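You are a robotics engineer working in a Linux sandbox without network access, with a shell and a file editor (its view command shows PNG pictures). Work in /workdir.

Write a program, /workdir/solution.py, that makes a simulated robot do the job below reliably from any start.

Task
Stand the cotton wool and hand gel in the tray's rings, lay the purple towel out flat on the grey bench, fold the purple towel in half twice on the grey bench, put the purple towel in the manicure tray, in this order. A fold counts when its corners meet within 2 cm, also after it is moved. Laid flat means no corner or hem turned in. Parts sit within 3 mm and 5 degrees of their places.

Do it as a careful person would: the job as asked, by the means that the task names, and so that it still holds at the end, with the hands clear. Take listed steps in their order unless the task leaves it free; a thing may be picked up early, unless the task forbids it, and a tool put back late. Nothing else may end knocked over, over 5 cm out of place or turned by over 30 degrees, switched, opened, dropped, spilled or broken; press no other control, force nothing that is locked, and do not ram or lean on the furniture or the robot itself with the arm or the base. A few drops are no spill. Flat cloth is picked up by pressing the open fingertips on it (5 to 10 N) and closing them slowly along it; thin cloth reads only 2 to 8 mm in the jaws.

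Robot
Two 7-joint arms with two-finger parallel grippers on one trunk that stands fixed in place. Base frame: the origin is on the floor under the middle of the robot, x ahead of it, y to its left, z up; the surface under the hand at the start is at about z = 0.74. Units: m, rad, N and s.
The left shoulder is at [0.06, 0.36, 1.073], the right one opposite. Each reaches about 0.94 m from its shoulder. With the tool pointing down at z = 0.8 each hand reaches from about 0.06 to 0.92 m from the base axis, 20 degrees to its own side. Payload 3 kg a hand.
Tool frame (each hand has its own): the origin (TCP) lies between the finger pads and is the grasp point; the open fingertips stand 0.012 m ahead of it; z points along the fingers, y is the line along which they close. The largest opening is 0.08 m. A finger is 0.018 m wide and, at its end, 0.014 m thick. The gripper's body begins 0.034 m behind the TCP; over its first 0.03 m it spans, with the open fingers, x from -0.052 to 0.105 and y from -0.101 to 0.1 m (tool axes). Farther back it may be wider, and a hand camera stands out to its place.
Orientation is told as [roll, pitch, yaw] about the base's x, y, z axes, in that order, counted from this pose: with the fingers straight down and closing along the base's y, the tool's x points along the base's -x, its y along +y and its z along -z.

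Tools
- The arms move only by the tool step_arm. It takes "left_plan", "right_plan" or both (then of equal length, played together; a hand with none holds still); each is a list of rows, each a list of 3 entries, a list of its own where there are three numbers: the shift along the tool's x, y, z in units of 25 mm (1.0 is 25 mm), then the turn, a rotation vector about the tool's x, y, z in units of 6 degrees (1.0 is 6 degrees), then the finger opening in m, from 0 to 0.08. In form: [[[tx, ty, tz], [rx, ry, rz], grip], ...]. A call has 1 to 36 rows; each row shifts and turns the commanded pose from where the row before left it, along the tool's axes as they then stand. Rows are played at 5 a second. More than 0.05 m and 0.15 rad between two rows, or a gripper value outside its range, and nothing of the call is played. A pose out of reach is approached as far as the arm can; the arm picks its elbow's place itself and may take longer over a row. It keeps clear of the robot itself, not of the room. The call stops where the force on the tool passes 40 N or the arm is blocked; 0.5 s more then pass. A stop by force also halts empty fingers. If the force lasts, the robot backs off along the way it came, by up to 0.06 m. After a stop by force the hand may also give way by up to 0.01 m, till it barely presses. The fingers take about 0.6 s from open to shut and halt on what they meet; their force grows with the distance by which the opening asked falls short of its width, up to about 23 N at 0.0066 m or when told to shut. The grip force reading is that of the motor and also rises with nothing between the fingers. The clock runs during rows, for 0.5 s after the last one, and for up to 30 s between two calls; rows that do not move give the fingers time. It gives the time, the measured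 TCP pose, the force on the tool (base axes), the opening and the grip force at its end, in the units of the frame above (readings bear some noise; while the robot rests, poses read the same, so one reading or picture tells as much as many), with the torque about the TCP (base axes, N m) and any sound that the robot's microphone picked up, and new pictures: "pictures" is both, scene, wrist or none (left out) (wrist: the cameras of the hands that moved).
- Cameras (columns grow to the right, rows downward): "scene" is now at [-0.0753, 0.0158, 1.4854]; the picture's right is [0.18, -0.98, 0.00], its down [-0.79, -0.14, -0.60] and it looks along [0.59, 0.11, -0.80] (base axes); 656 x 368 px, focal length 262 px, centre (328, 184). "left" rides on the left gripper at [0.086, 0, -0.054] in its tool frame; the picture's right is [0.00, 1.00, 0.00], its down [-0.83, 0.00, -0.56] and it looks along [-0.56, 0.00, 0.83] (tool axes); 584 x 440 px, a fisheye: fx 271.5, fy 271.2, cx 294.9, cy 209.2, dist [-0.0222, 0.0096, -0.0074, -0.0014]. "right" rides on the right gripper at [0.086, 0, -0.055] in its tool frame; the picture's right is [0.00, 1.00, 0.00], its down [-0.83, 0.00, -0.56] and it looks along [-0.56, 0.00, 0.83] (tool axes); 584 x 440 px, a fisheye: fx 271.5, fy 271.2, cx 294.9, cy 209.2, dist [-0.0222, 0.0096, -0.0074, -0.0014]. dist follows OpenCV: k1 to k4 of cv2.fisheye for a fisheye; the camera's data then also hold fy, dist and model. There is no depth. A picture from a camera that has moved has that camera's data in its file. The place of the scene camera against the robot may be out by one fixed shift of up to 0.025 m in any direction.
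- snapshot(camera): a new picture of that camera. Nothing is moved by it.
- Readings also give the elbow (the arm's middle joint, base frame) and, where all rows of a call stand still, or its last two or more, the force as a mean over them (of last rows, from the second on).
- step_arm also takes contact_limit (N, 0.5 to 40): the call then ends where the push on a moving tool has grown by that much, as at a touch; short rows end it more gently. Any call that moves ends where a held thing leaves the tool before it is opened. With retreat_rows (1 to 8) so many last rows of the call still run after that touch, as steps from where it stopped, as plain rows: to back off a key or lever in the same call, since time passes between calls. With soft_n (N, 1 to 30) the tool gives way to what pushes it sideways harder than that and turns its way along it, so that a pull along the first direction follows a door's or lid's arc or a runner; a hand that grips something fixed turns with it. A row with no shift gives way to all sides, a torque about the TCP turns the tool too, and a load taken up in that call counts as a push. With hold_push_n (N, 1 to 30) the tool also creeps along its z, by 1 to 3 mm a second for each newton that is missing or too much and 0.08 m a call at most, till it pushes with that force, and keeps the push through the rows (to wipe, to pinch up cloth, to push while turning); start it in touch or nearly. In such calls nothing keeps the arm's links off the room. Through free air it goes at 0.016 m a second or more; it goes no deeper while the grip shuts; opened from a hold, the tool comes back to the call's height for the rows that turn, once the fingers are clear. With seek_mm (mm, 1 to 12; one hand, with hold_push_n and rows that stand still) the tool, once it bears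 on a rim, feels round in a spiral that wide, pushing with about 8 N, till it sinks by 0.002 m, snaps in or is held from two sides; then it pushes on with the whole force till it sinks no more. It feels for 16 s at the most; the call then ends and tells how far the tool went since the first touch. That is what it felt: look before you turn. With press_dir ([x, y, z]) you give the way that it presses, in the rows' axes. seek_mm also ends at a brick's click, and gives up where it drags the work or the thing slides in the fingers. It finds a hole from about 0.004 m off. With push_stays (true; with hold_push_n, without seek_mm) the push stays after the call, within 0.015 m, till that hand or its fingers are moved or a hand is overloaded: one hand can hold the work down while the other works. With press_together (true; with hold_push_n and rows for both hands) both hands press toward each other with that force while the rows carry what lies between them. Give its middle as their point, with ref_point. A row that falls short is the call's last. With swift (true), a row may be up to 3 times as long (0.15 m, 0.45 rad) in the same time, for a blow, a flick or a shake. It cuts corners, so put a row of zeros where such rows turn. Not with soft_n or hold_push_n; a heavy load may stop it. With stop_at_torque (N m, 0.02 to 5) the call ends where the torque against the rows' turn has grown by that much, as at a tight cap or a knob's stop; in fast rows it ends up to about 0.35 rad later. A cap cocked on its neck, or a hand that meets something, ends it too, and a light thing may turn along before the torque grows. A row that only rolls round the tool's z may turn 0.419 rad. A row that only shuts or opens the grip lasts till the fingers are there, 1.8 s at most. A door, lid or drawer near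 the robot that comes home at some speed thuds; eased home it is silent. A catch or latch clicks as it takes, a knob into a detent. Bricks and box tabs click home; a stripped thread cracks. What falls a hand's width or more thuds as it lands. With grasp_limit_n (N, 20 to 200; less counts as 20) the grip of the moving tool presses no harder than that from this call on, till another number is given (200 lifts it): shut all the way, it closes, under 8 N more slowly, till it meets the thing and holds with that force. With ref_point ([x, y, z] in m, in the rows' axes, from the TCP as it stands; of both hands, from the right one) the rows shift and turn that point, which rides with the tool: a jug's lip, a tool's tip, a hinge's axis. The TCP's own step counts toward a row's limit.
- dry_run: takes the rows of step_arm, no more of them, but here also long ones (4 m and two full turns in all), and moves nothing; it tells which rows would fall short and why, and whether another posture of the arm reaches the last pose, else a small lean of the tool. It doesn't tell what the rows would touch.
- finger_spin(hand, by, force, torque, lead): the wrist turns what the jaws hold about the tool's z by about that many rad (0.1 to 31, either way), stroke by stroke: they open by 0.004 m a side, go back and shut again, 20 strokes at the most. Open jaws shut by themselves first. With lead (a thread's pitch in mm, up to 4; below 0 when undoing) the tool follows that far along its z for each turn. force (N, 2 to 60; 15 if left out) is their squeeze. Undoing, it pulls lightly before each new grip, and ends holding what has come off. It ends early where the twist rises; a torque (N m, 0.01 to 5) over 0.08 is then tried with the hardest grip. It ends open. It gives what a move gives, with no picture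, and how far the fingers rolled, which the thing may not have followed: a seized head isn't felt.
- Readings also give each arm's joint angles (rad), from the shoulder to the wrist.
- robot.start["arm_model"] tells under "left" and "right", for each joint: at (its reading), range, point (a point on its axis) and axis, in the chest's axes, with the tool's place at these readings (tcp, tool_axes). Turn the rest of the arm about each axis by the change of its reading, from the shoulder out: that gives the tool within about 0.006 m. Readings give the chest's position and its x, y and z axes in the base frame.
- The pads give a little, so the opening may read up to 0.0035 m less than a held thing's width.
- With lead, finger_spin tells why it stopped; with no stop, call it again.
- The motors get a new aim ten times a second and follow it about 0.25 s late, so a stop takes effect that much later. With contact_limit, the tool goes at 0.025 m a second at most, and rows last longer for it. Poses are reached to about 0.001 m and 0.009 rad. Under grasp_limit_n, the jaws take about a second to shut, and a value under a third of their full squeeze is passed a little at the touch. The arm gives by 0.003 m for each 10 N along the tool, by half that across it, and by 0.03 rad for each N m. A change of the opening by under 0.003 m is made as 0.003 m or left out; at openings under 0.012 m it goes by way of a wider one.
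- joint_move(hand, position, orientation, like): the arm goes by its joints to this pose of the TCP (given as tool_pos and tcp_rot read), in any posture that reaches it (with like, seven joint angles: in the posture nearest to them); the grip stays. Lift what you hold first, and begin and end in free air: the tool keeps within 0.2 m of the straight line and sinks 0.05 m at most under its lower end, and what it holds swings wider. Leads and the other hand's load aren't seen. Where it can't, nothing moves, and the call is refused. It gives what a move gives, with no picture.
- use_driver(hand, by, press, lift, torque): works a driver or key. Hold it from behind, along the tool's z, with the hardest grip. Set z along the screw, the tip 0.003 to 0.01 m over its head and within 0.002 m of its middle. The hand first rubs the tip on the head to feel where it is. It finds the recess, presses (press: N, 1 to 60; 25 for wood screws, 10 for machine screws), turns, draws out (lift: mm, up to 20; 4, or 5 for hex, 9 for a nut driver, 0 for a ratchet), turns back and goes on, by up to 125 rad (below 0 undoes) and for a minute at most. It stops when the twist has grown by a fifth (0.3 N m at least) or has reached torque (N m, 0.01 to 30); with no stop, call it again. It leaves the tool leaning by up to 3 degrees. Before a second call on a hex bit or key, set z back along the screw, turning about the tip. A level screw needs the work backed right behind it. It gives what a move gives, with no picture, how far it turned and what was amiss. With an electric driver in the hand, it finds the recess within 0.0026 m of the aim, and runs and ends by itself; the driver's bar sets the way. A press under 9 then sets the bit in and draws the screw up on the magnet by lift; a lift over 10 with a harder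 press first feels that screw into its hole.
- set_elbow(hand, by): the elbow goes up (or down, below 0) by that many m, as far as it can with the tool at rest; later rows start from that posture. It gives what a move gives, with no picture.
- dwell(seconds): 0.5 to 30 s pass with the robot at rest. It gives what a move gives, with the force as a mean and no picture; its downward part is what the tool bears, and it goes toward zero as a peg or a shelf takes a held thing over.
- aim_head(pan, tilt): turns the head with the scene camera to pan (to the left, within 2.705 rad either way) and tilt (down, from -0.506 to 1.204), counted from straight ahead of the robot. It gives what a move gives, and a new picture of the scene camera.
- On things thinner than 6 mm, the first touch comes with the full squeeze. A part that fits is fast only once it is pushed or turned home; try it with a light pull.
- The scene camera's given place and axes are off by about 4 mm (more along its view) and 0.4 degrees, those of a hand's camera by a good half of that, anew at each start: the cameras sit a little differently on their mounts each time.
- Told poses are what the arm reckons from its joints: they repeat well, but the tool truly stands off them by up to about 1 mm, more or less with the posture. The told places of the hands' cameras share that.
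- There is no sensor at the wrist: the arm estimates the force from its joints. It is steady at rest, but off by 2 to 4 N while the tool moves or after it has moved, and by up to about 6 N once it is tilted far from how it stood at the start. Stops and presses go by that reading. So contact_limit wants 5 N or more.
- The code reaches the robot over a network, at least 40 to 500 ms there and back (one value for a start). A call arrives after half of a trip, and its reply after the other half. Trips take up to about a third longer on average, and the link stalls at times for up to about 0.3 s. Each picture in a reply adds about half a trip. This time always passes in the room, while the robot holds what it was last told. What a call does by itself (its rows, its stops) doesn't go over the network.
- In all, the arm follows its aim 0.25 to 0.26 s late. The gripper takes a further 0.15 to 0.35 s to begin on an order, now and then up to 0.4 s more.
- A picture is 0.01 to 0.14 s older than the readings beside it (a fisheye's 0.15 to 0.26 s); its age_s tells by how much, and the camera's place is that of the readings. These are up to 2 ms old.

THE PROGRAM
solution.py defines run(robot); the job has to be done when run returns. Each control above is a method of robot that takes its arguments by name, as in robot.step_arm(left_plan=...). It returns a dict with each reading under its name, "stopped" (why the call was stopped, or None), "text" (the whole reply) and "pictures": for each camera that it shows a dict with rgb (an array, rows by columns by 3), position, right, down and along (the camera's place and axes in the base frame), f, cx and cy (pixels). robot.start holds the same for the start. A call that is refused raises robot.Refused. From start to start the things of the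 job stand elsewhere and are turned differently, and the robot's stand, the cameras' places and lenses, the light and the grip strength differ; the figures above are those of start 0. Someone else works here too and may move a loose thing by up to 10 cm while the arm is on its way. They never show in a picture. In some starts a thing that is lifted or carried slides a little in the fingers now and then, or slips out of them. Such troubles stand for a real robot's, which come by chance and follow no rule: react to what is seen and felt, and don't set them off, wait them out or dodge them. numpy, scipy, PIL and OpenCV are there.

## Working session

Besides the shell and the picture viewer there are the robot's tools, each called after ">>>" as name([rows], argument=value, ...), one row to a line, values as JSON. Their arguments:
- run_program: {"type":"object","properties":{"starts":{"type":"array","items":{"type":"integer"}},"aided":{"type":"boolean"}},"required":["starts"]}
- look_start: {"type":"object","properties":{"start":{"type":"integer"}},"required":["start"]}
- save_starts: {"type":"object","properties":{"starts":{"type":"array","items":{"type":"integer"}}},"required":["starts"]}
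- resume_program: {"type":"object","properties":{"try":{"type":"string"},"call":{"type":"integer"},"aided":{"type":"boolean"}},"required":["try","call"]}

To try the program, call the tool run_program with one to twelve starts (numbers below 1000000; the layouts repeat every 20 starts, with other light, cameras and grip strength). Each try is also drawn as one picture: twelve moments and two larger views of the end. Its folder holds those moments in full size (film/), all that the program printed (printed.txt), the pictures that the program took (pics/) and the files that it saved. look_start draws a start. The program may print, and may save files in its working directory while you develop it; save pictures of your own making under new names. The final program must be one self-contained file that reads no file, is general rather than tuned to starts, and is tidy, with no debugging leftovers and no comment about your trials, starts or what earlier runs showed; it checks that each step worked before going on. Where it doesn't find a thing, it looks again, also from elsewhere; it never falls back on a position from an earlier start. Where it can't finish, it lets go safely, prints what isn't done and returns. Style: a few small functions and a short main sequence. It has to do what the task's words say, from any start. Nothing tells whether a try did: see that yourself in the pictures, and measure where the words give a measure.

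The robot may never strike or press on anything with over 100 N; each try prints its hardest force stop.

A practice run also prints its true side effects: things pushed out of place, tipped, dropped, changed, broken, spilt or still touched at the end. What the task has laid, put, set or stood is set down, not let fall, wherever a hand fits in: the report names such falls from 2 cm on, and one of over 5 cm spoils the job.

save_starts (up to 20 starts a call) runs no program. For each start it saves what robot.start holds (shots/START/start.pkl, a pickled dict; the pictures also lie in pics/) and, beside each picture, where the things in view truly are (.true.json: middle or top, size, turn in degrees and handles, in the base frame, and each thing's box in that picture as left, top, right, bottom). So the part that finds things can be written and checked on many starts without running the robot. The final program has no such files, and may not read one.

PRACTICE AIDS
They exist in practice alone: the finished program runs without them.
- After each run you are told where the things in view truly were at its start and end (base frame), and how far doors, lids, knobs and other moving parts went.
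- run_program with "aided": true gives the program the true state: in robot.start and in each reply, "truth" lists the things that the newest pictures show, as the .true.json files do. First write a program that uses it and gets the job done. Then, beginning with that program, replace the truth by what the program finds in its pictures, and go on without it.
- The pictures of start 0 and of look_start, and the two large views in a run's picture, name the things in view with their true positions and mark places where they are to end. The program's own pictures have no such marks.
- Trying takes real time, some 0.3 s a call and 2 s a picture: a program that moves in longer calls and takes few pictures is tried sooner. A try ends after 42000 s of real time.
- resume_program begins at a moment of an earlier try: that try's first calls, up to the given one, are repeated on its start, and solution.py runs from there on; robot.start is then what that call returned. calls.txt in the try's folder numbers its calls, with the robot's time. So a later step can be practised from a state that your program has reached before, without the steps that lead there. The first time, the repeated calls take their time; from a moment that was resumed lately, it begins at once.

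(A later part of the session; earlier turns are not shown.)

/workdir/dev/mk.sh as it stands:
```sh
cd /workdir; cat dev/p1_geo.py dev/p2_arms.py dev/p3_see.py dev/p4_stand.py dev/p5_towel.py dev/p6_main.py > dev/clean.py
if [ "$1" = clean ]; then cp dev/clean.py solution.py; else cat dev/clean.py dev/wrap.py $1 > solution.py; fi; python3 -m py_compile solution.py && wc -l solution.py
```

```bash
cd /workdir && cat dev/p1_geo.py dev/p2_arms.py dev/p3_see.py
```

```text
"""Stands the cotton wool and the hand gel in the tray's rings, then lays the towel out, folds it twice and stows it.

Places are in the base frame, in metres. Points with two numbers lie in the plane of the bench.
"""
from collections import namedtuple
from contextlib import suppress
from itertools import permutations, takewhile

import cv2
import numpy as np
from scipy.interpolate import interp1d
from scipy.ndimage import gaussian_filter1d, maximum_filter1d
from scipy.optimize import least_squares
from scipy.spatial.transform import Rotation

# The robot
HANDS = ("left", "right")
SHOULDER = {"left": np.array([0.06, 0.36, 1.073]), "right": np.array([0.06, -0.36, 1.073])}
MID_YAW = {"left": np.radians(-50), "right": np.radians(75)}
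PARKED = {"left": ([0.48, 0.36, 0.96], -0.6), "right": ([0.48, -0.48, 1.0], 1.2)}
CAMERA = np.array([0.086, 0.0, -0.054])
PAD = np.array([-0.0013, 0.046, 0.0054])
FINGERTIP, OPEN, SHUT = 0.012, 0.08, 0.0
X, Y, UP = np.array([1.0, 0.0]), np.array([0.0, 1.0]), np.array([0.0, 0.0, 1.0])

# The things. A Band is the coloured part of a round thing: its radius and the heights of its ends over the foot.
Band = namedtuple("Band", "colour radius low high")
Thing = namedtuple("Thing", "name colour height hold band ring ring_place")
JAR = Thing("cotton wool", "gold", 0.068, 0.042,
            Band("shiny gold", 0.026, 0.054, 0.068), Band("thin gold", 0.031, 0.0, 0.014), (-0.101, 0.06))
GEL = Thing("hand gel", "blue", 0.088, 0.059,
            Band("blue", 0.016, 0.0, 0.068), Band("thin gold", 0.022, 0.0, 0.014), (-0.101, -0.06))
BENCH, BENCH_FRONT, TRAY_FLOOR, TRAY_RIM = 0.74, 0.27, 0.744, 0.76
TRAY_SIZE, WELL_SIZE, WELL_PLACE = np.array([0.29, 0.33]), np.array([0.192, 0.32]), (0.043, 0.0)
TOWEL_LENGTH, TOWEL_WIDTH = 0.435, 0.274
CLEAR = 0.86  # with the tool this high, the fingers pass over all that stands on the bench


class Setback(Exception):
    """Something didn't go as meant: let go, look again and try anew."""


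# ---------------------------------------------------------------- geometry

def unit(v):
    return np.asarray(v, float) / np.linalg.norm(v)


def left_of(v):
    return np.array([-v[1], v[0]])


def heading(v):
    return np.arctan2(v[1], v[0])


def toward(angle):
    return np.array([np.cos(angle), np.sin(angle)])


def distance(a, b):
    return np.linalg.norm(np.subtract(a[:2], b[:2]))


def at(p, z):
    return np.array([p[0], p[1], z])


def axes(yaw=0.0, pitch=0.0, roll=0.0):
    """The tool's axes, as columns."""
    return Rotation.from_euler("xyz", [roll, pitch, yaw]).as_matrix() @ np.diag([-1.0, 1.0, -1.0])


def leaned(R, way, angle):
    """The axes R, tipped so that the fingers point by that angle toward way."""
    return Rotation.from_rotvec(np.cross(-UP, at(unit(way[:2]), 0)) * angle).as_matrix() @ R


def jaws_along(way, near_yaw):
    """Fingers down and closing along way: of the two yaws that do so, the one nearer to near_yaw."""
    return axes((heading(way) - near_yaw) % np.pi + near_yaw - np.pi / 2)


def nearer_hand(p):
    return min(HANDS, key=lambda hand: distance(p, SHOULDER[hand]))


def stretch(hand, p, R):
    """How far the wrist is from the shoulder at this pose."""
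    out = at(p - SHOULDER[hand], 0)
    out = unit(out - R[:, 2] * (out @ R[:, 2]))
    return np.linalg.norm(p - 0.207 * R[:, 2] - 0.088 * out - SHOULDER[hand])


def reachable(hand, p, R, way=None, least=0.245):
    """The pose at p that leans least from R, to or from way, and leaves the elbow within its range."""
    way = p - SHOULDER[hand] if way is None else way
    options = [leaned(R, way, sign * angle) for angle in np.arange(0, 0.71, 0.025) for sign in (1, -1)]
    return p, min(options, key=lambda S: max(0, least - stretch(hand, p, S), stretch(hand, p, S) - 0.705))


# ---------------------------------------------------------------- the arms

def split_yaw(hand, R):
    """The yaw of R, within that hand's range, and the lean that is left."""
    yaw = (heading(R[:, 1]) - MID_YAW[hand] + np.pi / 2) % (2 * np.pi) + MID_YAW[hand] - np.pi
    return yaw, Rotation.from_matrix(axes(yaw).T @ R).as_rotvec()


class Arms:
    """The robot with its latest readings. A pose is (place, axes, grip); what is None or left out stays as it was."""

    def __init__(self, robot):
        self.robot, self.now = robot, robot.start
        self.grip = dict.fromkeys(HANDS, OPEN)
        self.grey, self.mount = {}, {}

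    def pos(self, hand):
        return np.array(self.now[hand + "_tool_pos"])

    def rot(self, hand):
        return axes(*self.now[hand + "_tcp_rot"][::-1])

    def opening(self, hand):
        return self.now[hand + "_opening"]

    def picture(self, hand):
        """The hand's latest picture. The first one, of mostly bare bench, serves to calibrate its camera."""
        cam = self.now["pictures"][hand]
        if hand not in self.grey:
            self.grey[hand], self.mount[hand] = commonest_tint(cam), mount_error(cam, self.pos(hand), self.rot(hand))
        return dict(cam, grey=self.grey[hand], position=cam["position"] + self.rot(hand) @ self.mount[hand])

    def rows(self, hand, poses):
        p, R, rows = self.pos(hand), self.rot(hand), []
        for q, S, grip in poses:
            turn = Rotation.from_matrix(R.T @ S).as_rotvec()
            rows.append([(R.T @ (q - p) / 0.025).tolist(), (turn / np.radians(6)).tolist(), float(grip)])
            p, R = q, S
        return rows

    def play(self, paths, **options):
        """Plays a pose a row. Only a call with a contact limit may be stopped; gives whether it was."""
        for i in range(0, max(map(len, paths.values())), 36):
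            part = {hand: path[i:i + 36] for hand, path in paths.items()}
            self.now = self.robot.step_arm(**{h + "_plan": self.rows(h, part[h]) for h in part}, **options)
            self.grip.update({hand: path[-1][2] for hand, path in part.items()})
            if self.now["stopped"] and "contact_limit" in options:
                return True
            if self.now["stopped"] or any(np.linalg.norm(self.pos(h) - part[h][-1][0]) > 0.025 for h in part):
                raise Setback(self.now["stopped"] or "a pose is out of reach")
        return False

    def move(self, goals, speed=0.23, ease=1, rest=0, **options):
        """Takes the hands through their lists of poses, in step, then rests for some rows."""
        marks, grips = {}, {}
        for hand, poses in goals.items():
            way = [(self.pos(hand), self.rot(hand), self.grip[hand])]
            for pose in poses:
                way.append([old if new is None else new for old, new in zip(way[-1], (*pose, None, None))])
            marks[hand] = np.array([np.hstack([p, *split_yaw(hand, R)]) for p, R, _ in way])
            grips[hand] = [grip for _, _, grip in way]
        steps = np.diff(list(marks.values()), axis=1)
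        shift, turn = np.linalg.norm(steps[..., :3], axis=2), np.abs(steps[..., 3]) + np.linalg.norm(steps[..., 4:], axis=2)
        ends = np.r_[0, np.cumsum(np.maximum(shift * 5 / speed, turn / 0.135).max(0) + 1e-3)]
        count = int(np.ceil(ends[-1]))
        times = np.cumsum(np.convolve(np.ones(count), np.ones(ease) / ease)) / count * ends[-1]
        times = np.r_[times, [ends[-1]] * rest] - 1e-9
        paths = {hand: [(row[:3], axes(row[3]) @ Rotation.from_rotvec(row[4:]).as_matrix(), grips[hand][leg])
                        for row, leg in zip(interp1d(ends, marks[hand], axis=0)(times), np.searchsorted(ends, times))]
                 for hand in goals}
        return self.play(paths, **options)

    def travel(self, goals, **options):
        """Takes the hands up, over and down to one pose each. A hand without one is parked."""
        ways = {}
        for hand, (place, yaw) in PARKED.items():
            p, R, *grip = goals.get(hand, (np.array(place), axes(yaw)))
            up, over = (at(q, max(q[2], CLEAR)) for q in (self.pos(hand), p))
            ways[hand] = [reachable(hand, up, self.rot(hand)), (*reachable(hand, over, R), *grip), (p, R)]
        self.move(ways, **options)

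    def look(self, hand, eye, yaw=0.0, pitch=0.4):
        """A picture from the hand's camera at eye."""
        R = axes(yaw, pitch)
        self.travel({hand: (*reachable(hand, eye - R @ CAMERA, R), OPEN)}, rest=2, pictures="wrist")
        return self.picture(hand)

# ---------------------------------------------------------------- pictures

# A colour is told by r = log(red / green) and b = log(blue / green), counted from the bench's grey, and by the green.
# Its patches are tidied in steps: a size over 0 closes gaps of that width, one under 0 removes what is thinner.
Colour = namedtuple("Colour", "test tidying")
COLOURS = {
    "pink": Colour(lambda r, b, green: (r + b > 0.1) & (r > 0.04) & (b < 0.16), [-0.015]),
    "gold": Colour(lambda r, b, green: (r - b > 0.09) & (b < 0), [-0.008, 0.014]),
    "thin gold": Colour(lambda r, b, green: (r - b > 0.09) & (b < 0), [-0.0015]),
    "shiny gold": Colour(lambda r, b, green: (r - b > 0.09) & (b < 0) | (green > 178) & ((r < 0.06) | (b < 0.02)), [-0.01]),
    "blue": Colour(lambda r, b, green: (r < -0.15) & (b > 0.03), [-0.002, 0.03]),
    "purple": Colour(lambda r, b, green: (b > 0.23) & (r > 0.04), [-0.003, 0.003]),
    "vivid": Colour(lambda r, b, green: np.hypot(r, b) > 0.3, [-0.008]),
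}


def project(cam, points):
    x, y, z = ((points - np.array(cam["position"])) @ cam[axis] for axis in ("right", "down", "along"))
    off = np.hypot(x, y) + 1e-9
    angle = np.minimum(np.arctan2(off, z), 1.5)
    bent = angle * np.polyval([*cam["dist"][::-1], 1], angle ** 2) if "dist" in cam else np.tan(angle)
    return cam["cx"] + cam["f"] * x * bent / off, cam["cy"] + cam.get("fy", cam["f"]) * y * bent / off


def tints(rgb):
    light = np.log(cv2.GaussianBlur(rgb.astype(np.float32), (0, 0), 0.8) + 5)
    return light[..., ::2] - light[..., 1:2]


def commonest_tint(cam):
    tint = tints(cam["rgb"])[cam["rgb"][..., 1] > 60]
    counts, reds, blues = np.histogram2d(*tint.T, bins=80, range=[(-0.4, 0.4)] * 2)
    i, j = np.unravel_index(cv2.GaussianBlur(counts, (0, 0), 1.5).argmax(), counts.shape)
    return np.float32([reds[i], blues[j]]) + 0.005


def mount_error(cam, p, R):
    """How far a hand's camera sits from its told place, in tool axes, judged by the open hand's black pads."""
    pads = p + np.array([PAD, PAD * [1, -1, 1]]) @ R.T
    light, seen = cv2.GaussianBlur(cam["rgb"][..., 1], (0, 0), 1), []
    for u, v in np.int32(project(cam, pads)).T:
        window = light[v - 50:v + 50, u - 45:u + 45]
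        dark = np.uint8(window <= np.sqrt(np.percentile(window, 8) * np.median(window)))
        _, _, stats, middles = cv2.connectedComponentsWithStats(cv2.morphologyEx(dark, cv2.MORPH_OPEN, np.ones((5, 5))))
        seen.append(middles[1 + stats[1:, cv2.CC_STAT_AREA].argmax()] + [u - 45, v - 50])
    fit = least_squares(lambda shift: np.ravel(np.transpose(project(cam, pads - R @ shift)) - seen), np.zeros(3))
    return fit.x if np.abs(fit.fun).max() < 2.5 and np.abs(fit.x).max() < 0.01 else np.zeros(3)


def shows(cam, colour, points):
    """Whether the picture has that colour at each of a grid of points."""
    u, v = np.float32(project(cam, points))
    tint = cv2.remap(tints(cam["rgb"]) - cam["grey"], u, v, cv2.INTER_LINEAR)
    rgb = cv2.remap(cam["rgb"], u, v, cv2.INTER_LINEAR)
    return COLOURS[colour].test(tint[..., 0], tint[..., 1], rgb[..., 1]) & (rgb.max(-1) > 20)


def whiteness(cam, points):
    """The mean brightness at a grid of points, with the tray's pink counted as dark."""
    green = cv2.remap(cam["rgb"], *np.float32(project(cam, points)), cv2.INTER_LINEAR)[..., 1]
    return np.mean(green * ~shows(cam, "pink", points))


def area(outline):
    return cv2.contourArea(np.float32(outline), oriented=True)


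def patches(cam, colour, centre, z, half=0.4, step=0.001):
    """The anticlockwise outlines of a colour's patches as they fall on the plane at height z, largest first."""
    line = np.arange(-half, half, step)
    grid = np.stack(np.broadcast_arrays(centre[0] + line, centre[1] + line[:, None], z), -1)
    mask = np.uint8(shows(cam, colour, grid))
    for size in COLOURS[colour].tidying:
        disc = cv2.getStructuringElement(cv2.MORPH_ELLIPSE, (round(abs(size) / step) | 1,) * 2)
        mask = cv2.morphologyEx(mask, cv2.MORPH_CLOSE if size > 0 else cv2.MORPH_OPEN, disc)
    edges = cv2.findContours(mask, cv2.RETR_CCOMP, cv2.CHAIN_APPROX_NONE)[0]
    outlines = [centre[:2] + line[edge[::-1, 0]] for edge in edges]
    return sorted((outline for outline in outlines if area(outline) > 1e-4), key=area, reverse=True)


def box(outline, way=X):
    """The least rectangle round an outline: its middle, its axis nearest to way, and its size along and across."""
    angle = np.radians(cv2.minAreaRect(np.float32(outline))[2])
    along = max((toward(angle + k * np.pi / 2) for k in range(4)), key=lambda axis: axis @ way)
    frame = np.array([along, left_of(along)])
    low, high = (outline @ frame.T).min(0), (outline @ frame.T).max(0)
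    return (low + high) / 2 @ frame, along, high - low


def fit_band(cam, band, foot):
    """The foot of the upright band that is seen close to the given one, or None."""
    eye, ways, z = np.array(cam["position"]), toward(np.arange(32) * np.pi / 16), foot[2] + band.high

    def misfit(foot, outline):
        ends = foot + np.outer([band.low, band.high], UP)
        scale = (eye[2] - z) / (eye[2] - ends[:, 2:])
        return ((eye + (ends - eye) * scale)[:, :2] @ ways + band.radius * scale).max(0) - (outline @ ways).max(0)

    for outline in patches(cam, band.colour, foot, z, 0.08, 0.0004):
        fit = least_squares(misfit, foot, args=[outline], x_scale=0.01, loss="soft_l1", f_scale=0.0005)
        if np.abs(fit.fun).mean() < 0.0016 and np.abs(fit.x - foot).max() < 0.025:
            return fit.x
    return None


Corner = namedtuple("Corner", "index tip back fore angle blunt")


def evenly(outline):
    """The outline, smoothed, with a point at every millimetre."""
    loop = gaussian_filter1d(outline, 1.2, axis=0, mode="wrap")
    loop = np.vstack([loop, loop[:1]])
    run = np.r_[0, np.cumsum(np.linalg.norm(np.diff(loop, axis=0), axis=1))]
    return np.stack([np.interp(np.arange(0, run[-1], 0.001), run, column) for column in loop.T], -1)


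def line_through(points):
    middle = points.mean(0)
    way = np.linalg.svd(points - middle, full_matrices=False)[2][0]
    return middle, way * np.sign(way @ (points[-1] - points[0]))


def meeting(line, other):
    (p, u), (q, v) = line, other
    return p + u * ((q - p) @ left_of(v)) / (u @ left_of(v))


def corners_of(outline):
    """The corners of an even, anticlockwise outline, with the ways in which its two edges leave each."""
    before, after = outline - np.roll(outline, 15, 0), np.roll(outline, -15, 0) - outline
    turn = (heading(after.T) - heading(before.T) + np.pi) % (2 * np.pi) - np.pi
    found = []
    for i in np.flatnonzero((turn > 0.7) & (turn == maximum_filter1d(turn, 31, mode="wrap"))):
        back, fore = (line_through(outline[(i + sign * np.arange(5, 32)) % len(outline)]) for sign in (-1, 1))
        tip = meeting(back, fore)
        blunt = np.linalg.norm(outline - tip, axis=1).min()
        found.append(Corner(i, tip, back[1], fore[1], np.arccos(back[1] @ fore[1]), blunt))
    return found


def rectangle(outline):
    """Where the outline's four sides meet: near left, near right, far right, far left."""
    middle, along, size = box(outline)
    sides = []
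    for k in range(4):
        out = toward(heading(along) + (k + 1) * np.pi / 2)
        reach, span = (outline - middle) @ out, (outline - middle) @ left_of(out)
        sides.append(line_through(outline[(reach > reach.max() - 0.03) & (np.abs(span) < span.max() - 0.025)]))
    return np.array([meeting(sides[k], sides[(k + 1) % 4]) for k in range(4)])


class Tray(namedtuple("Tray", "middle way")):
    """The tray's middle, and the way from its rings to its well."""

    def place(self, offset):
        return self.middle + np.asarray(offset) @ [self.way, left_of(self.way)]

    def covers(self, p, margin):
        return np.all(np.abs([self.way, left_of(self.way)] @ (p - self.middle)) < TRAY_SIZE / 2 + margin)

    def floor_at(self, p):
        return TRAY_FLOOR if self.covers(p, 0) else BENCH


def tray_in(cam):
    ring_side = np.stack(np.mgrid[-0.135:-0.065:0.002, -0.1:0.1:0.002], -1)
    for outline in patches(cam, "pink", cam["position"], TRAY_RIM):
        middle, way, size = box(outline)
        if np.abs(np.sort(size) - TRAY_SIZE).max() < 0.015:
            way = way if size[0] < size[1] else left_of(way)
            return max((Tray(middle, way), Tray(middle, -way)),
                       key=lambda tray: shows(cam, "gold", np.insert(tray.place(ring_side), 2, TRAY_RIM, -1)).sum())
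    return None
```

```bash
cd /workdir && cat dev/p4_stand.py
```

```text
# ---------------------------------------------------------------- finding things

VANTAGES = np.array([(0.0, 0.0), (-0.12, 0.08), (0.15, 0.08), (0.0, -0.2)])


def rough_place(arms, hand, colour):
    """Where the head's camera showed a large patch of that colour, or else the place under the hand."""
    cam = arms.robot.start["pictures"]["scene"]
    seen = patches(dict(cam, grey=commonest_tint(cam)), colour, 0.55 * X, TRAY_RIM, 0.7, 0.003)
    seen = [outline for outline in seen if area(outline) > 0.015 and np.ptp(outline, axis=0).max() < 0.5]
    return box(seen[0])[0] if seen else arms.pos(hand)[:2]


def thing_in(cam, thing, tray):
    """The rough place of the patch of the thing's colour closest to the tray, or else of a scrap that is no ring's."""
    found = []
    for outline in patches(cam, thing.colour, tray.middle, BENCH + (thing.band.low + thing.band.high) / 2):
        place, scrap = outline.mean(0), area(outline) < 0.7 * thing.band.radius ** 2
        of_ring = scrap and min(distance(place, tray.place(each.ring_place)) for each in (JAR, GEL)) < 0.07
        if np.ptp(outline, axis=0).max() < 0.1 and outline[:, 0].min() > BENCH_FRONT and not of_ring:
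            found.append((scrap, distance(place, tray.middle), *place))
    return np.array(min(found)[2:]) if found else None


def survey(arms, near, things=()):
    """Finds the tray, and the rough places of the things, from one vantage after another."""
    tray, places = None, dict.fromkeys(things)
    for offset in VANTAGES:
        cam = arms.look("left", at(near + offset + [0.02, 0.08], BENCH + 0.4))
        tray = tray or tray_in(cam)
        if tray:
            near = tray.middle
            places = {thing: thing_in(cam, thing, tray) if place is None else place for thing, place in places.items()}
            if all(place is not None for place in places.values()):
                return tray, places
    raise Setback("the tray, the cotton wool or the hand gel is not to be seen")


def look_down(arms, band, foot):
    """A close picture of a ring or a thing, from straight above."""
    return arms.look("left", foot + (band.high + 0.17) * UP, -np.pi / 2 * (foot[0] > 0.68), 0.2)


def lying_in(cam, thing, near):
    """The foot of a thing that lies on its side close to near, and the way from there to its top."""
    band = thing.band
    length, z = band.high - band.low, BENCH + band.radius
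    for outline in patches(cam, thing.colour, near, z + 0.002, 0.08, 0.0005):
        middle, way, size = box(outline)
        if (size[0] > size[1]) != (length > 2 * band.radius):
            way, size = left_of(way), size[::-1]
        if abs(size[0] - length) < 0.02 and abs(size[1] - 2 * band.radius) < 0.012 and size.max() > 1.3 * size.min():
            spots = np.stack(np.mgrid[length / 2 + 0.007:length / 2 + 0.018:0.001, -0.006:0.006:0.001], -1)
            white = max((way, -way), key=lambda w: whiteness(cam, np.insert(middle + spots @ [w, left_of(w)], 2, z, -1)))
            top = -white if band.low else white
            return middle - top * (band.low + band.high) / 2, top
    raise Setback(f"the {thing.name} is to be found neither standing nor lying")


# ---------------------------------------------------------------- standing things in their rings

def holding_axes(places, other):
    """Axes at which the hand's body keeps off the other thing at all these places, with as little turn as may be."""
    def merit(yaw):
        x, y = axes(yaw)[:2, :2].T @ (other - np.array(places)).T
        return min(np.max([-0.052 - x, x - 0.105, np.abs(y) - 0.1], axis=0).min(), 0.025) - 0.002 * abs(yaw)

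    closest = min(places, key=lambda p: distance(p, SHOULDER["left"]))
    return reachable("left", at(closest, 0.825), axes(max(np.radians(np.arange(-200, 50, 10)), key=merit)))[1]


def route(start, end, other):
    """Short stages from start to end that pass the other thing at a distance."""
    marks, side = [start, end], left_of(unit(end - start))
    if abs((other - start) @ side) < 0.08 and (other - start) @ (other - end) < 0:
        roomy = [p for p in (other + 0.09 * side, other - 0.09 * side) if distance(p, SHOULDER["left"]) > 0.33]
        marks.insert(1, min(roomy or [other + 0.09 * X], key=lambda p: distance(p, start) + distance(p, end)))
    return [start] + [p for a, b in zip(marks, marks[1:])
                      for p in np.linspace(a, b, int(distance(a, b) / 0.04) + 2)[1:]]


def colour_edge(arms, thing):
    """How far down the held thing's front the colour first changes: it tells a slide in the fingers."""
    drop, angle = np.mgrid[0.004:0.045:0.0005, -0.7:0.7:0.1]
    front = [thing.band.radius * np.cos(angle), thing.band.radius * np.sin(angle), thing.hold - thing.height + drop]
    points = arms.pos("left") + np.stack(front, -1) @ axes(split_yaw("left", arms.rot("left"))[0]).T
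    coloured = shows(arms.picture("left"), thing.colour, points).mean(1) > 0.5
    return drop[np.argmax(coloured != coloured[0]), 0]


def grasp(arms, thing, p):
    """Lowers the open hand to p and shuts it on the thing."""
    arms.move({"left": [(p,)]}, speed=0.08, contact_limit=10)
    if arms.pos("left")[2] > p[2] + 0.008:
        raise Setback(f"the fingers don't get round the {thing.name}")
    arms.move({"left": [(None, None, SHUT)]}, rest=4, pictures="wrist")
    if abs(arms.opening("left") - 2 * thing.band.radius) > 0.005:
        raise Setback(f"the {thing.name} is not in the fingers")


def take(arms, thing, foot, R, settled):
    """Grips the thing, after a last look at it unless it has twice been found in the same place."""
    arms.travel({"left": (foot + (thing.height + 0.045) * UP, R, OPEN)}, rest=2, pictures="wrist")
    seen = fit_band(arms.picture("left"), thing.band, foot)
    if (not settled if seen is None else distance(seen, foot) > 0.007):
        raise Setback(f"the {thing.name} has been moved")
    grasp(arms, thing, foot + thing.hold * UP)


def set_upright(arms, thing, foot, top, other, tray):
    """Lays a fallen thing on the free bench beyond the tray. If it lies there already, tips it onto its foot."""
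    hold, radius = max(thing.hold, 0.05), thing.band.radius
    start, spot = foot + hold * top, np.array([0.72, tray.middle[1] + 0.25])
    ready = distance(start, spot) < 0.06 and top @ Y > 0.95
    facing = -top if ready else other - start
    R = jaws_along(left_of(top), np.clip(split_yaw("left", axes(heading(facing)))[0], -2.0, -0.2))
    lean = 0.3 if ready or distance(start, other) < 0.16 else 0.0
    p, S = reachable("left", at(start, tray.floor_at(start) + radius + 0.002), leaned(R, facing, lean))
    arms.travel({"left": (p + 0.06 * UP, S, 2 * radius + 0.016)})
    grasp(arms, thing, p)
    if ready:
        way = [(at(start, BENCH + hold + 0.012),), (None, leaned(R, top, 1.05))]
    else:
        turn = Rotation.from_euler("z", heading(Y) - heading(top)).as_matrix()
        stages = [start, *route(other + unit(start - other) * max(distance(start, other), 0.11), spot, other)]
        way = [reachable("left", at(stage, TRAY_RIM + radius + 0.024), R) for stage in stages] + [(None, turn @ S)]
    arms.move({"left": way}, speed=0.12, ease=2)
    arms.move({"left": [(at(arms.pos("left"), BENCH + (hold if ready else radius)),)]}, speed=0.025, contact_limit=7)
    arms.move({"left": [(None, None, OPEN)]}, rest=3)
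    arms.move({"left": [(arms.pos("left") - 0.08 * arms.rot("left")[:, 2],)]}, speed=0.1)


def carry(arms, thing, stages, tray):
    """Carries the thing just over the rim, watching it at each stage. Gives the tool's height over its foot."""
    R, width, edge, hold = arms.rot("left"), arms.opening("left"), colour_edge(arms, thing), thing.hold
    for i, stage in enumerate(stages):
        arms.move({"left": [(at(stage, TRAY_RIM + 0.007 + hold), R)]}, speed=0.12, rest=1, pictures="wrist")
        slid = colour_edge(arms, thing) - edge
        hold = thing.hold + slid
        if abs(arms.opening("left") - width) > 0.003 or not -0.003 < slid < 0.012:
            back = list(takewhile(lambda p: tray.covers(p, 0.035), stages[i:0:-1]))
            if back and arms.opening("left") > 0.01:
                back.append(stages[i - len(back)])
                arms.move({"left": [(at(p, arms.pos("left")[2] + 0.024), R) for p in back]}, speed=0.12, ease=2)
            raise Setback(f"the {thing.name} slipped")
    return hold


def seat(arms, ring, hold):
    """Lowers the held thing into the ring under it, feeling for the hole if it meets the ring's edge."""
    arms.move({"left": [(at(ring, TRAY_FLOOR + hold - 0.001),)]}, speed=0.025, contact_limit=7)
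    if arms.pos("left")[2] - hold > TRAY_FLOOR + 0.005:
        arms.now = arms.robot.step_arm(left_plan=[[[0, 0, 0], [0, 0, 0], SHUT]] * 3, hold_push_n=8, seek_mm=4)
    if arms.pos("left")[2] - hold > TRAY_FLOOR + 0.01:
        raise Setback("the ring's hole was not found")
    arms.move({"left": [(None, None, min(OPEN, arms.opening("left") + 0.025))]}, rest=3)


def stand_things(arms):
    """Stands both things in their rings. Gives the tray as it stands once both have been seen in there."""
    tray, todo, before = Tray(rough_place(arms, "left", "pink"), X), [JAR, GEL], np.zeros(2)
    for _ in range(18):
        thing, other = todo[0], GEL if todo[0] is JAR else JAR
        try:
            tray, places = survey(arms, tray.middle, (thing, other))
            ring, rough = at(tray.place(thing.ring_place), TRAY_FLOOR), at(places[thing], BENCH)
            if distance(rough, ring) > 0.04:
                ring = fit_band(look_down(arms, thing.ring, ring), thing.ring, ring)
            cam = look_down(arms, thing.band, rough)
            foot = fit_band(cam, thing.band, rough)
            if foot is None:
                fallen = lying_in(cam, thing, rough)
                if todo == [JAR, GEL] and distance(rough, places[GEL]) < 0.13:
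                    todo.reverse()  # the gel is in the hand's way
                else:
                    set_upright(arms, thing, *fallen, places[other], tray)
            elif ring is None:
                raise Setback(f"the ring of the {thing.name} is not to be seen")
            elif distance(foot, ring) < 0.011 and foot[2] < TRAY_FLOOR + 0.007:
                todo.remove(thing)
            else:
                floor = tray.floor_at(foot[:2])
                foot = at(foot, floor if foot[2] < floor + 0.007 else foot[2])
                settled, before = distance(foot, before) < 0.003, foot
                take(arms, thing, foot, holding_axes([foot[:2], ring[:2]], places[other]), settled)
                seat(arms, ring, carry(arms, thing, route(foot[:2], ring[:2], places[other]), tray))
        except Setback:
            let_go(arms)
        if not todo:
            return tray
    raise Setback("still out of its ring: " + ", ".join(thing.name for thing in todo))


def let_go(arms):
    """Sets down whatever is held, well in from the bench's edge, opens the fingers and lifts the hands clear."""
    def attempt(places, **options):
        with suppress(Setback):
            if places:
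                arms.move({hand: [reachable(hand, p, arms.rot(hand))] for hand, p in places.items()}, **options)

    holding = [hand for hand in HANDS if arms.grip[hand] == SHUT and arms.opening(hand) > 0.0012]
    attempt({hand: np.array([0.65, arms.pos(hand)[1], CLEAR]) for hand in holding if arms.pos(hand)[2] > 0.95})
    attempt({hand: at(arms.pos(hand), BENCH + 0.03) for hand in holding}, contact_limit=7)
    arms.move({hand: [(None, None, OPEN)] for hand in HANDS}, rest=3)
    attempt({hand: at(arms.pos(hand), CLEAR + 0.02) for hand in HANDS if arms.pos(hand)[2] < CLEAR}, speed=0.1)
```

```bash
cd /workdir && cat dev/p5_towel.py dev/p6_main.py
```

```text
# ---------------------------------------------------------------- the towel

ON_ONE_LAYER, ON_TWO_LAYERS, ON_FOUR_LAYERS = 0.0025, 0.0065, 0.0075  # heights at which fingertips press on the towel
ARC = np.radians([20, 50, 90, 125, 150, 168])


def towel_in(cam, near, z):
    seen = patches(cam, "purple", near, z)
    if not seen or area(seen[0]) < 0.008:
        raise Setback("the towel is not to be seen")
    return evenly(seen[0])


def look_at_towel(arms, near, z):
    """The towel's outline, from over its middle, with the fingers out of the way."""
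    aim = near
    for offset in np.tile(VANTAGES[::-1], (2, 1)):
        hand = nearer_hand(aim)
        side = np.sign(MID_YAW[hand])
        cam = arms.look(hand, at(aim + 0.025 * side * Y, BENCH + 0.33), side * np.pi / 2)
        try:
            outline = towel_in(cam, aim, z)
            if distance(box(outline)[0], aim) < 0.035:
                return outline
            aim = box(outline)[0]
        except Setback:
            aim = near + offset
    raise Setback("the towel is not to be seen")


def look_at_stack(arms, near, way):
    """The folded towel's crease end, the way from there to its corners, and its size."""
    cam = arms.look("left", at(near - 0.15 * way, BENCH + 0.225), heading(way), 0.0)
    middle, way, size = box(towel_in(cam, near, BENCH + 0.013), way)
    return middle - way * size[0] / 2, way, size


def free_lane(arms, tray, near):
    """The y at which to lay the towel out: between the tray and what stands to the towel's right."""
    cam = arms.look("right", at(near, BENCH + 0.38))
    left = tray.middle[1] - np.abs(tray.way[::-1]) @ TRAY_SIZE / 2
    others = [outline[:, 1].max() for outline in patches(cam, "vivid", near, BENCH, 0.45)
              if outline[:, 1].max() < near[1] - 0.1 and 0.3 < outline[:, 0].mean() < 0.85]
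    return (left + max([left - 0.5, *others])) / 2 + 0.03


def pinch(arms, grips, span, least=0.0012):
    """Presses the open fingertips on the cloth, closes them slowly along it and checks that they hold some.

    A grip is the point at which the tips are to meet, the tool's axes, and the way in which one finger
    sweeps up to the other; with no such way, both close in alike.
    """
    def pose(hand, opening, rise=0.0):
        point, R, sweep = grips[hand]
        return point - sweep * opening / 2 - FINGERTIP * R[:, 2] + rise * UP, R, opening * (opening > 0.0141)

    closing = [*np.linspace(span, 0.005, round(span / 0.01) + 2)[1:], 0.005, 0.005]
    arms.travel({hand: pose(hand, span, 0.03) for hand in grips})
    arms.move({hand: [pose(hand, span)] for hand in grips}, speed=0.05)
    arms.play({hand: [pose(hand, opening) for opening in closing] for hand in grips})
    arms.play({hand: [pose(hand, 0.005, rise) for rise in (0.0015, 0.003, 0.003)] for hand in grips})
    if min(map(arms.opening, grips)) < least:
        raise Setback("the towel is not in the fingers")


def edge_grip(point, inward, near_yaw):
    """The grip that sweeps one layer's edge inward, up to that point."""
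    return at(point, BENCH + ON_ONE_LAYER), jaws_along(inward, near_yaw), at(inward, 0)


def hem_corners(outline, favour):
    """The two corners, left one first, that look most like the ends of a short hem; at best one on the favoured side."""
    def doubt(pair):
        run = (pair[1].index - pair[0].index) % len(outline) * 0.001
        return abs(run - TOWEL_WIDTH) / 0.015 + sum(
            max(0, np.degrees(c.angle) - 88) / 4 + max(0, c.blunt - 0.003) / 0.001 - c.tip @ favour / 0.2 for c in pair)

    pairs = [pair for pair in permutations(corners_of(outline), 2) if abs(pair[0].tip[1] - pair[1].tip[1]) > 0.15]
    if not pairs:
        raise Setback("no hem of the towel is to be seen")
    first, second = min(pairs, key=doubt)
    ends = [(first.tip, first.fore, first.back), (second.tip, second.back, second.fore)]
    return sorted(ends, key=lambda end: -end[0][1])


def lay_flat(arms, corners, lane):
    """Lifts the towel by two corners till it hangs free, and lays it down taut, away from the robot."""
    grips = {}
    for hand, (tip, hem, side) in zip(HANDS, corners):
        inward = left_of(hem) * np.sign(left_of(hem) @ side)
        grips[hand] = edge_grip(tip + 0.016 * hem + 0.03 * inward, inward, MID_YAW[hand])
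    pinch(arms, grips, 0.04)

    def together(way, half=0.119, **options):
        arms.move({hand: [reachable(hand, np.array([x, lane + y, z]), jaws_along(X, MID_YAW[hand]), X, 0.26)
                          for x, z in way] for hand, y in zip(HANDS, (half, -half))}, **options)

    together([(0.44, 0.88), (0.38, 1.05), (0.27, 1.2)], 0.113, speed=0.17, ease=5, rest=5)
    together([(0.285, 1.175), (0.345, 1.13), (0.43, 1.08), (0.52, 1.0), (0.61, 0.88), (0.675, 0.79), (0.70, 0.77),
              (0.725, 0.765)], 0.117, speed=0.15, ease=3)
    arms.move({hand: [(None, None, 0.035)] for hand in HANDS})
    together([(0.76, 0.766), (0.775, 0.79), (0.72, 0.88)], speed=0.1)


def arc(start, end, z, squash):
    """Points on a flattened half circle from start over to end, so that the cloth stays slack."""
    middle, half = (start + end) / 2, (end - start) / 2
    return [at(middle - half * k * np.cos(a), z + np.linalg.norm(half) * k * np.sin(a)) for a, k in zip(ARC, squash)]


def fold_lengthwise(arms, outline):
    """Takes the two right corners over to the left ones, the left hand near and the right hand far."""
    tips = [corner.tip for corner in corners_of(outline)]
    near_left, near_right, far_right, far_left = (min(tips, key=lambda tip: distance(tip, p)) for p in rectangle(outline))
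    along = unit(far_left + far_right - near_left - near_right)
    over = left_of(along)
    starts = {"left": near_right + 0.018 * along + 0.042 * over, "right": far_right - 0.018 * along + 0.042 * over}
    ends = {"left": near_left + 0.03 * along - 0.046 * over, "right": far_left - 0.01 * along - 0.035 * over}
    grips = {"left": edge_grip(starts["left"], over, 0), "right": edge_grip(starts["right"], over, np.pi)}

    def pose(hand, p, grip=None):
        return *reachable(hand, p, grips[hand][1], along, 0.24), grip

    arms.move({"left": [([0.38, near_right[1] + 0.3, 0.9], axes(-0.5)), (at(starts["left"], CLEAR), grips["left"][1])],
               "right": [(at(starts["right"], 0.9), axes(2.4)), (at(starts["right"], CLEAR), grips["right"][1])]})
    pinch(arms, grips, 0.052)
    arms.move({hand: [pose(hand, p) for p in arc(starts[hand], end, 0.76, (0.97, 0.92, 0.9, 0.94, 0.98, 1))]
               + [pose(hand, at(end, 0.767))] for hand, end in ends.items()}, speed=0.12, ease=2)
    arms.play({hand: [pose(hand, at(end + over * (opening - 0.004) / 2, 0.767), opening)
                      for opening in (0.016, 0.028, 0.04, 0.05, 0.05, 0.05)] for hand, end in ends.items()})
    brush = [(0.023, 0.773, 0.05), (0.068, 0.773, 0.03), (0.072, 0.8, 0.03), (0.02, 0.88, 0.03)]
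    arms.move({hand: [pose(hand, at(end + s * over, z), grip) for s, z, grip in brush] for hand, end in ends.items()}, speed=0.08)


def fold_across(arms, outline):
    """Takes the strip's near end over to its far end."""
    _, near_crease, far_crease, _ = rectangle(outline)
    along = unit(far_crease - near_crease)
    line = near_crease + 0.092 * left_of(along)
    ahead, aside = ((outline - line) @ way for way in (along, left_of(along)))
    edge = line + ahead[np.abs(aside) < 0.01].min() * along
    start, end = edge + 0.04 * along, edge + (TOWEL_LENGTH - 0.047) * along
    hand = nearer_hand(end)
    R = jaws_along(along, MID_YAW[hand])
    pinch(arms, {hand: (at(start, BENCH + ON_TWO_LAYERS), leaned(R, along, 0.1), at(along, 0.1))}, 0.048, 0.005)
    way = zip([*arc(start, end, 0.765, (0.95, 0.87, 0.88, 0.94, 0.98, 1)), at(end, 0.778)], (0.1, 0.08, 0.04, 0, 0, 0, 0))
    arms.move({hand: [reachable(hand, p, leaned(R, along, lean), X, 0.24) for p, lean in way]}, speed=0.14, ease=2)
    arms.move({hand: [(at(end + 0.012 * along, 0.778), R, 0.04)]}, speed=0.02, rest=1)
    brush = [(0.07, 0.778), (0.082, 0.803), (0.02, 0.9)]
    arms.move({hand: [reachable(hand, at(end + s * along, z), R, X) for s, z in brush]}, speed=0.08)


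def slide_stack(arms, crease, way, tray, goal, outward):
    """Presses on the folded towel beside the tray and slides it, turning it first, till its crease end lies at goal."""
    hold = next((s for s in np.arange(0.05, 0.18, 0.01) if not tray.covers(crease + s * way, 0.025)), 0.18)

    def pose(crease, way, z=0.767):
        return reachable("left", at(crease + hold * way, z), axes(heading(way)), way, 0.26)

    arms.travel({"left": (*pose(crease, way, 0.81), OPEN)})
    arms.move({"left": [pose(crease, way)]}, speed=0.06)
    if way @ outward < 0.8:
        arms.move({"left": [pose(crease, outward)]}, speed=0.1, ease=3)
        way = outward
    out = outward * max(0.0, (goal - crease) @ outward)
    arms.move({"left": [pose(crease + 0.8 * out, unit(way + outward)), pose(0.7 * (crease + out) + 0.3 * goal, outward),
                        pose(goal, outward)]}, speed=0.1, ease=2)
    arms.move({"left": [pose(goal, outward, 0.82)]}, speed=0.1)


def draw_in(arms, crease, way, tray, outward):
    """Pleats all four layers near the crease end, draws the towel over the rim into the well and smooths the pleat out."""
    well, yaw = tray.place(WELL_PLACE), -np.pi / 2 - tray.way[0]
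    point = crease + 0.066 * way + 0.005 * left_of(way)
    pinch(arms, {"left": (at(point, tray.floor_at(point) + ON_FOUR_LAYERS), jaws_along(way, yaw), 0)}, OPEN, 0.012)

    def pose(s, z, grip=None):
        return *reachable("left", at(well + s * outward, z), jaws_along(outward, yaw), outward), grip

    start = (point - well) @ outward
    way_in = [(start - 0.008, 0.8), (start - 0.03, 0.825), (-0.01, 0.812), (-0.04, 0.8), (-0.025, 0.78), (-0.02, 0.769)]
    arms.move({"left": [pose(*mark) for mark in way_in]}, speed=0.07, ease=2)
    arms.play({"left": [pose(-0.011 - opening / 2, 0.769, opening) for opening in [*np.linspace(0.018, OPEN, 9)[1:], OPEN, OPEN]]})
    arms.move({"left": [pose(-0.053, 0.81), pose(-0.05, 0.9)]}, speed=0.08)


def stow(arms, near, tray):
    """Slides the folded towel to the end of the tray's well and draws it in."""
    way = X
    for _ in range(8):
        try:
            tray = survey(arms, tray.middle)[0]
            outward = left_of(tray.way) * np.sign(left_of(tray.way) @ (X - Y))
            goal = tray.place(WELL_PLACE) + (TRAY_SIZE[1] / 2 + 0.022) * outward
            crease, way, size = look_at_stack(arms, near, way)
            near = crease + way * size[0] / 2
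            if tray.covers(near, 0) and tray.covers(crease + way * size[0], 0.01):
                return size
            if tray.covers(crease + 0.13 * way, 0) or distance(crease, goal) < 0.015 and way @ outward > 0.99:
                draw_in(arms, crease, way, tray, outward)
                near = tray.place(WELL_PLACE)
            else:
                slide_stack(arms, crease, way, tray, goal, outward)
                near, way = goal + 0.11 * outward, outward
        except Setback:
            let_go(arms)
    raise Setback("the towel could not be drawn into the tray")


def lies_as(outline, length, width, slack):
    """Whether the outline is a sharp-cornered rectangle of that size, with its length pointing away from the robot."""
    _, along, size = box(outline)
    if along @ X < 0.95 or np.abs(size - [length, width]).max() > 2 * slack:
        return False
    corners = rectangle(outline)
    sides = np.linalg.norm(corners - np.roll(corners, 1, axis=0), axis=1)
    blunt = max(np.linalg.norm(outline - corner, axis=1).min() for corner in corners)
    return np.abs(sides - [length, width] * 2).max() < slack and blunt < 0.7 * slack


# ---------------------------------------------------------------- the job

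def fold_towel(arms, tray):
    """Does the step that the towel's shape calls for, till it lies folded twice. Gives its middle."""
    near = rough_place(arms, "right", "purple")
    lane, stage = free_lane(arms, tray, near), 0
    shapes = [(TOWEL_LENGTH, TOWEL_WIDTH, 0.013), (TOWEL_LENGTH, TOWEL_WIDTH / 2, 0.03), (TOWEL_LENGTH / 2, TOWEL_WIDTH / 2, 0.04)]
    for attempt in range(10):
        try:
            outline = look_at_towel(arms, near, BENCH + 0.004 + 0.003 * max(0, stage - 1))
            while stage and not lies_as(outline, *shapes[stage - 1]):
                stage -= 1
            near = box(outline)[0]
            if stage == 0:
                lay_flat(arms, hem_corners(outline, X if attempt % 2 else -X), lane)
                near = np.array([0.54, lane])
            elif stage == 1:
                fold_lengthwise(arms, outline)
                near = near + TOWEL_WIDTH / 4 * Y
            elif stage == 2:
                fold_across(arms, outline)
                near = near + TOWEL_LENGTH / 4 * X
            else:
                return near
            stage += 1
        except Setback:
            let_go(arms)
    raise Setback("the towel did not come to lie as it should")


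def run(robot):
    arms = Arms(robot)
    left = ["stand the things in their rings", "lay out and fold the towel", "put the towel in the tray"]
    try:
        tray = stand_things(arms)
        left.pop(0)
        near = fold_towel(arms, tray)
        left.pop(0)
        if np.any(stow(arms, near, tray) > [0.29, 0.18]):
            raise Setback("the towel has come unfolded")
        arms.travel({})
    except (Setback, robot.Refused) as why:
        print(f"Not done: {'; '.join(left)} ({why})")
        with suppress(Setback, robot.Refused):
            let_go(arms)
```

```bash
cd /workdir && sh dev/mk.sh && cat dev/wrap.py
```

```text
906 solution.py


# ======== practice only: logging wrapper ========
import pickle as _pk, sys as _sys, time as _time, traceback as _tb
_LOG = open("log.txt", "w"); _SHOTS = []; _S = {}
def _mm(v): return " ".join("%d" % round(x * 1000) for x in np.ravel(v))
def _log(*a): print(*a, file=_LOG); _LOG.flush()
def _true(name, key="centre"):
    for t in _S["now"].get("truth", []):
        if t["name"] == name and key in t: return t
def _chain():
    f, names = _sys._getframe(2), []
    while f:
        if f.f_code.co_name in _WATCH + ["look_at_towel", "free_lane", "survey", "look_down"]: names.append(f.f_code.co_name)
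        f = f.f_back
    return names[0] if names else "?"
class _Robot:
    def __init__(s, r): s.r, s.start, s.Refused, s.n = r, r.start, r.Refused, 0; _S["now"] = r.start
    def __getattr__(s, name):
        def call(**kw):
            s.n += 1; now = _S["now"] = getattr(s.r, name)(**kw); _S["n"] = s.n; who = _chain()
            if now.get("stopped"): _log("  STOP", s.n, who, now["stopped"].split(";")[0].split("): ")[-1][:60])
            if "out of reach" in now["text"]: _log("  REACH", s.n, who, [l[:160] for l in now["text"].split("\n") if "out of reach" in l], now["left_joint angles"], now["right_joint angles"])
            if kw.get("pictures"):
                _SHOTS.append(("%d %s" % (s.n, who), now["pictures"], now.get("truth"), {k: v for k, v in now.items() if k.startswith(("left", "right"))}))
                _pk.dump(_SHOTS[-1], _S.setdefault("f", open("shots.pk", "wb")) if "f" not in _S else _S["f"]); _S["f"].flush()
            return now
        return call
def _towel():
    t = _true("purple towel")
    if not t: return "?"
    K = np.array(t["own_corners"]); D = np.linalg.norm(K[:, None, :2] - K[None, :, :2], axis=2)
    return "open %.2f top %d z %s d01 %d d23 %d d03 %d d12 %d MAX %d" % (t["lies_open"], t["top_z"] * 1000 - 740, _mm(K[:, 2] - 0.74), *(1000 * D[[0, 2, 0, 1], [1, 3, 3, 2]]), D.max() * 1000) + " | " + _mm(K[0, :2]) + " rel " + ", ".join(_mm(k[:2] - K[0, :2]) for k in K[1:])
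def _things():
    return " ".join("%s(%s t%s)" % (n[:3], _mm(t["centre"]), t["tilt"]) for n in ("cotton wool jar", "hand gel bottle", "manicure tray") for t in [_true(n)] if t)
def _note(name, args, out):
    A = args[0]
    if name in ("lay_flat", "fold_lengthwise", "fold_across", "slide_stack", "draw_in"): return _towel()
    if name == "lying_in":
        t = _true("cotton wool jar" if args[1] is JAR else "hand gel bottle")
        return "deg %.0f err %s" % (np.degrees(heading(out[1])), _mm(out[0] + out[1] * args[1].height / 2 - t["centre"][:2]) if t else "?")
    if name == "scoop": return None
    if name == "pinch": return "o " + _mm([A.opening(h) * 10 for h in args[1]])
    if name == "expect_cloth": return None if len(args[1]) > 1 else "o " + _mm([A.opening(h) * 10 for h in args[1]])
    if name == "look_at_stack": return "%s deg %.0f size %s" % (_mm(out[0]), np.degrees(heading(out[1])), _mm(out[2]))
    if name == "free_lane": return _mm(out) + " mounts " + " / ".join(_mm(m * 10) for m in A.mount.values())
    if name == "lies_as":
        t, k = _true("purple towel"), rectangle(args[0]); _, along, size = box(args[0])
        err = ", ".join(_mm(c - min(np.array(t["own_corners"])[:, :2], key=lambda q: distance(q, c))) for c in k) if t else ""
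        return "%s size %s deg %.0f blunt %s err %s" % (out, _mm(size), np.degrees(heading(along)), _mm([np.linalg.norm(args[0] - c, axis=1).min() for c in k]), err)
    if name == "take": return "o %.1f yaw %.0f" % (A.opening("left") * 1000, np.degrees(split_yaw("left", A.rot("left"))[0]))
    if name == "carry": return "n %d slid %s" % (len(args[2]), _mm(out - args[1].hold))
    if name == "seat": return "at " + _mm(A.pos("left") - args[1] - args[2] * UP)
    if name in ("stand_things", "let_go", "set_upright"): return _things()
    return ""
_WATCH = ["stand_things", "set_upright", "lying_in", "take", "carry", "seat", "let_go", "free_lane", "lay_flat", "fold_lengthwise", "fold_across", "slide_stack", "draw_in", "pinch", "look_at_stack", "lies_as"]
def _watch(name, f):
    def g(*args, **kw):
        try: out = f(*args, **kw)
        except Setback as e:
            _log(" ", _S.get("n"), name, "SETBACK", str(e)[:70]); raise
        note = _note(name, args, out)
        if note is not None: _log(_S.get("n"), "%ds" % _S["now"]["t"], name, note)
        return out
    return g
for _n in _WATCH: globals()[_n] = _watch(_n, globals()[_n])
_run = run
def run(robot):
    try: _run(_Robot(robot))
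    except Exception: _log(_tb.format_exc())
    _log("END", "%ds" % _S["now"]["t"], _things(), _towel())
```

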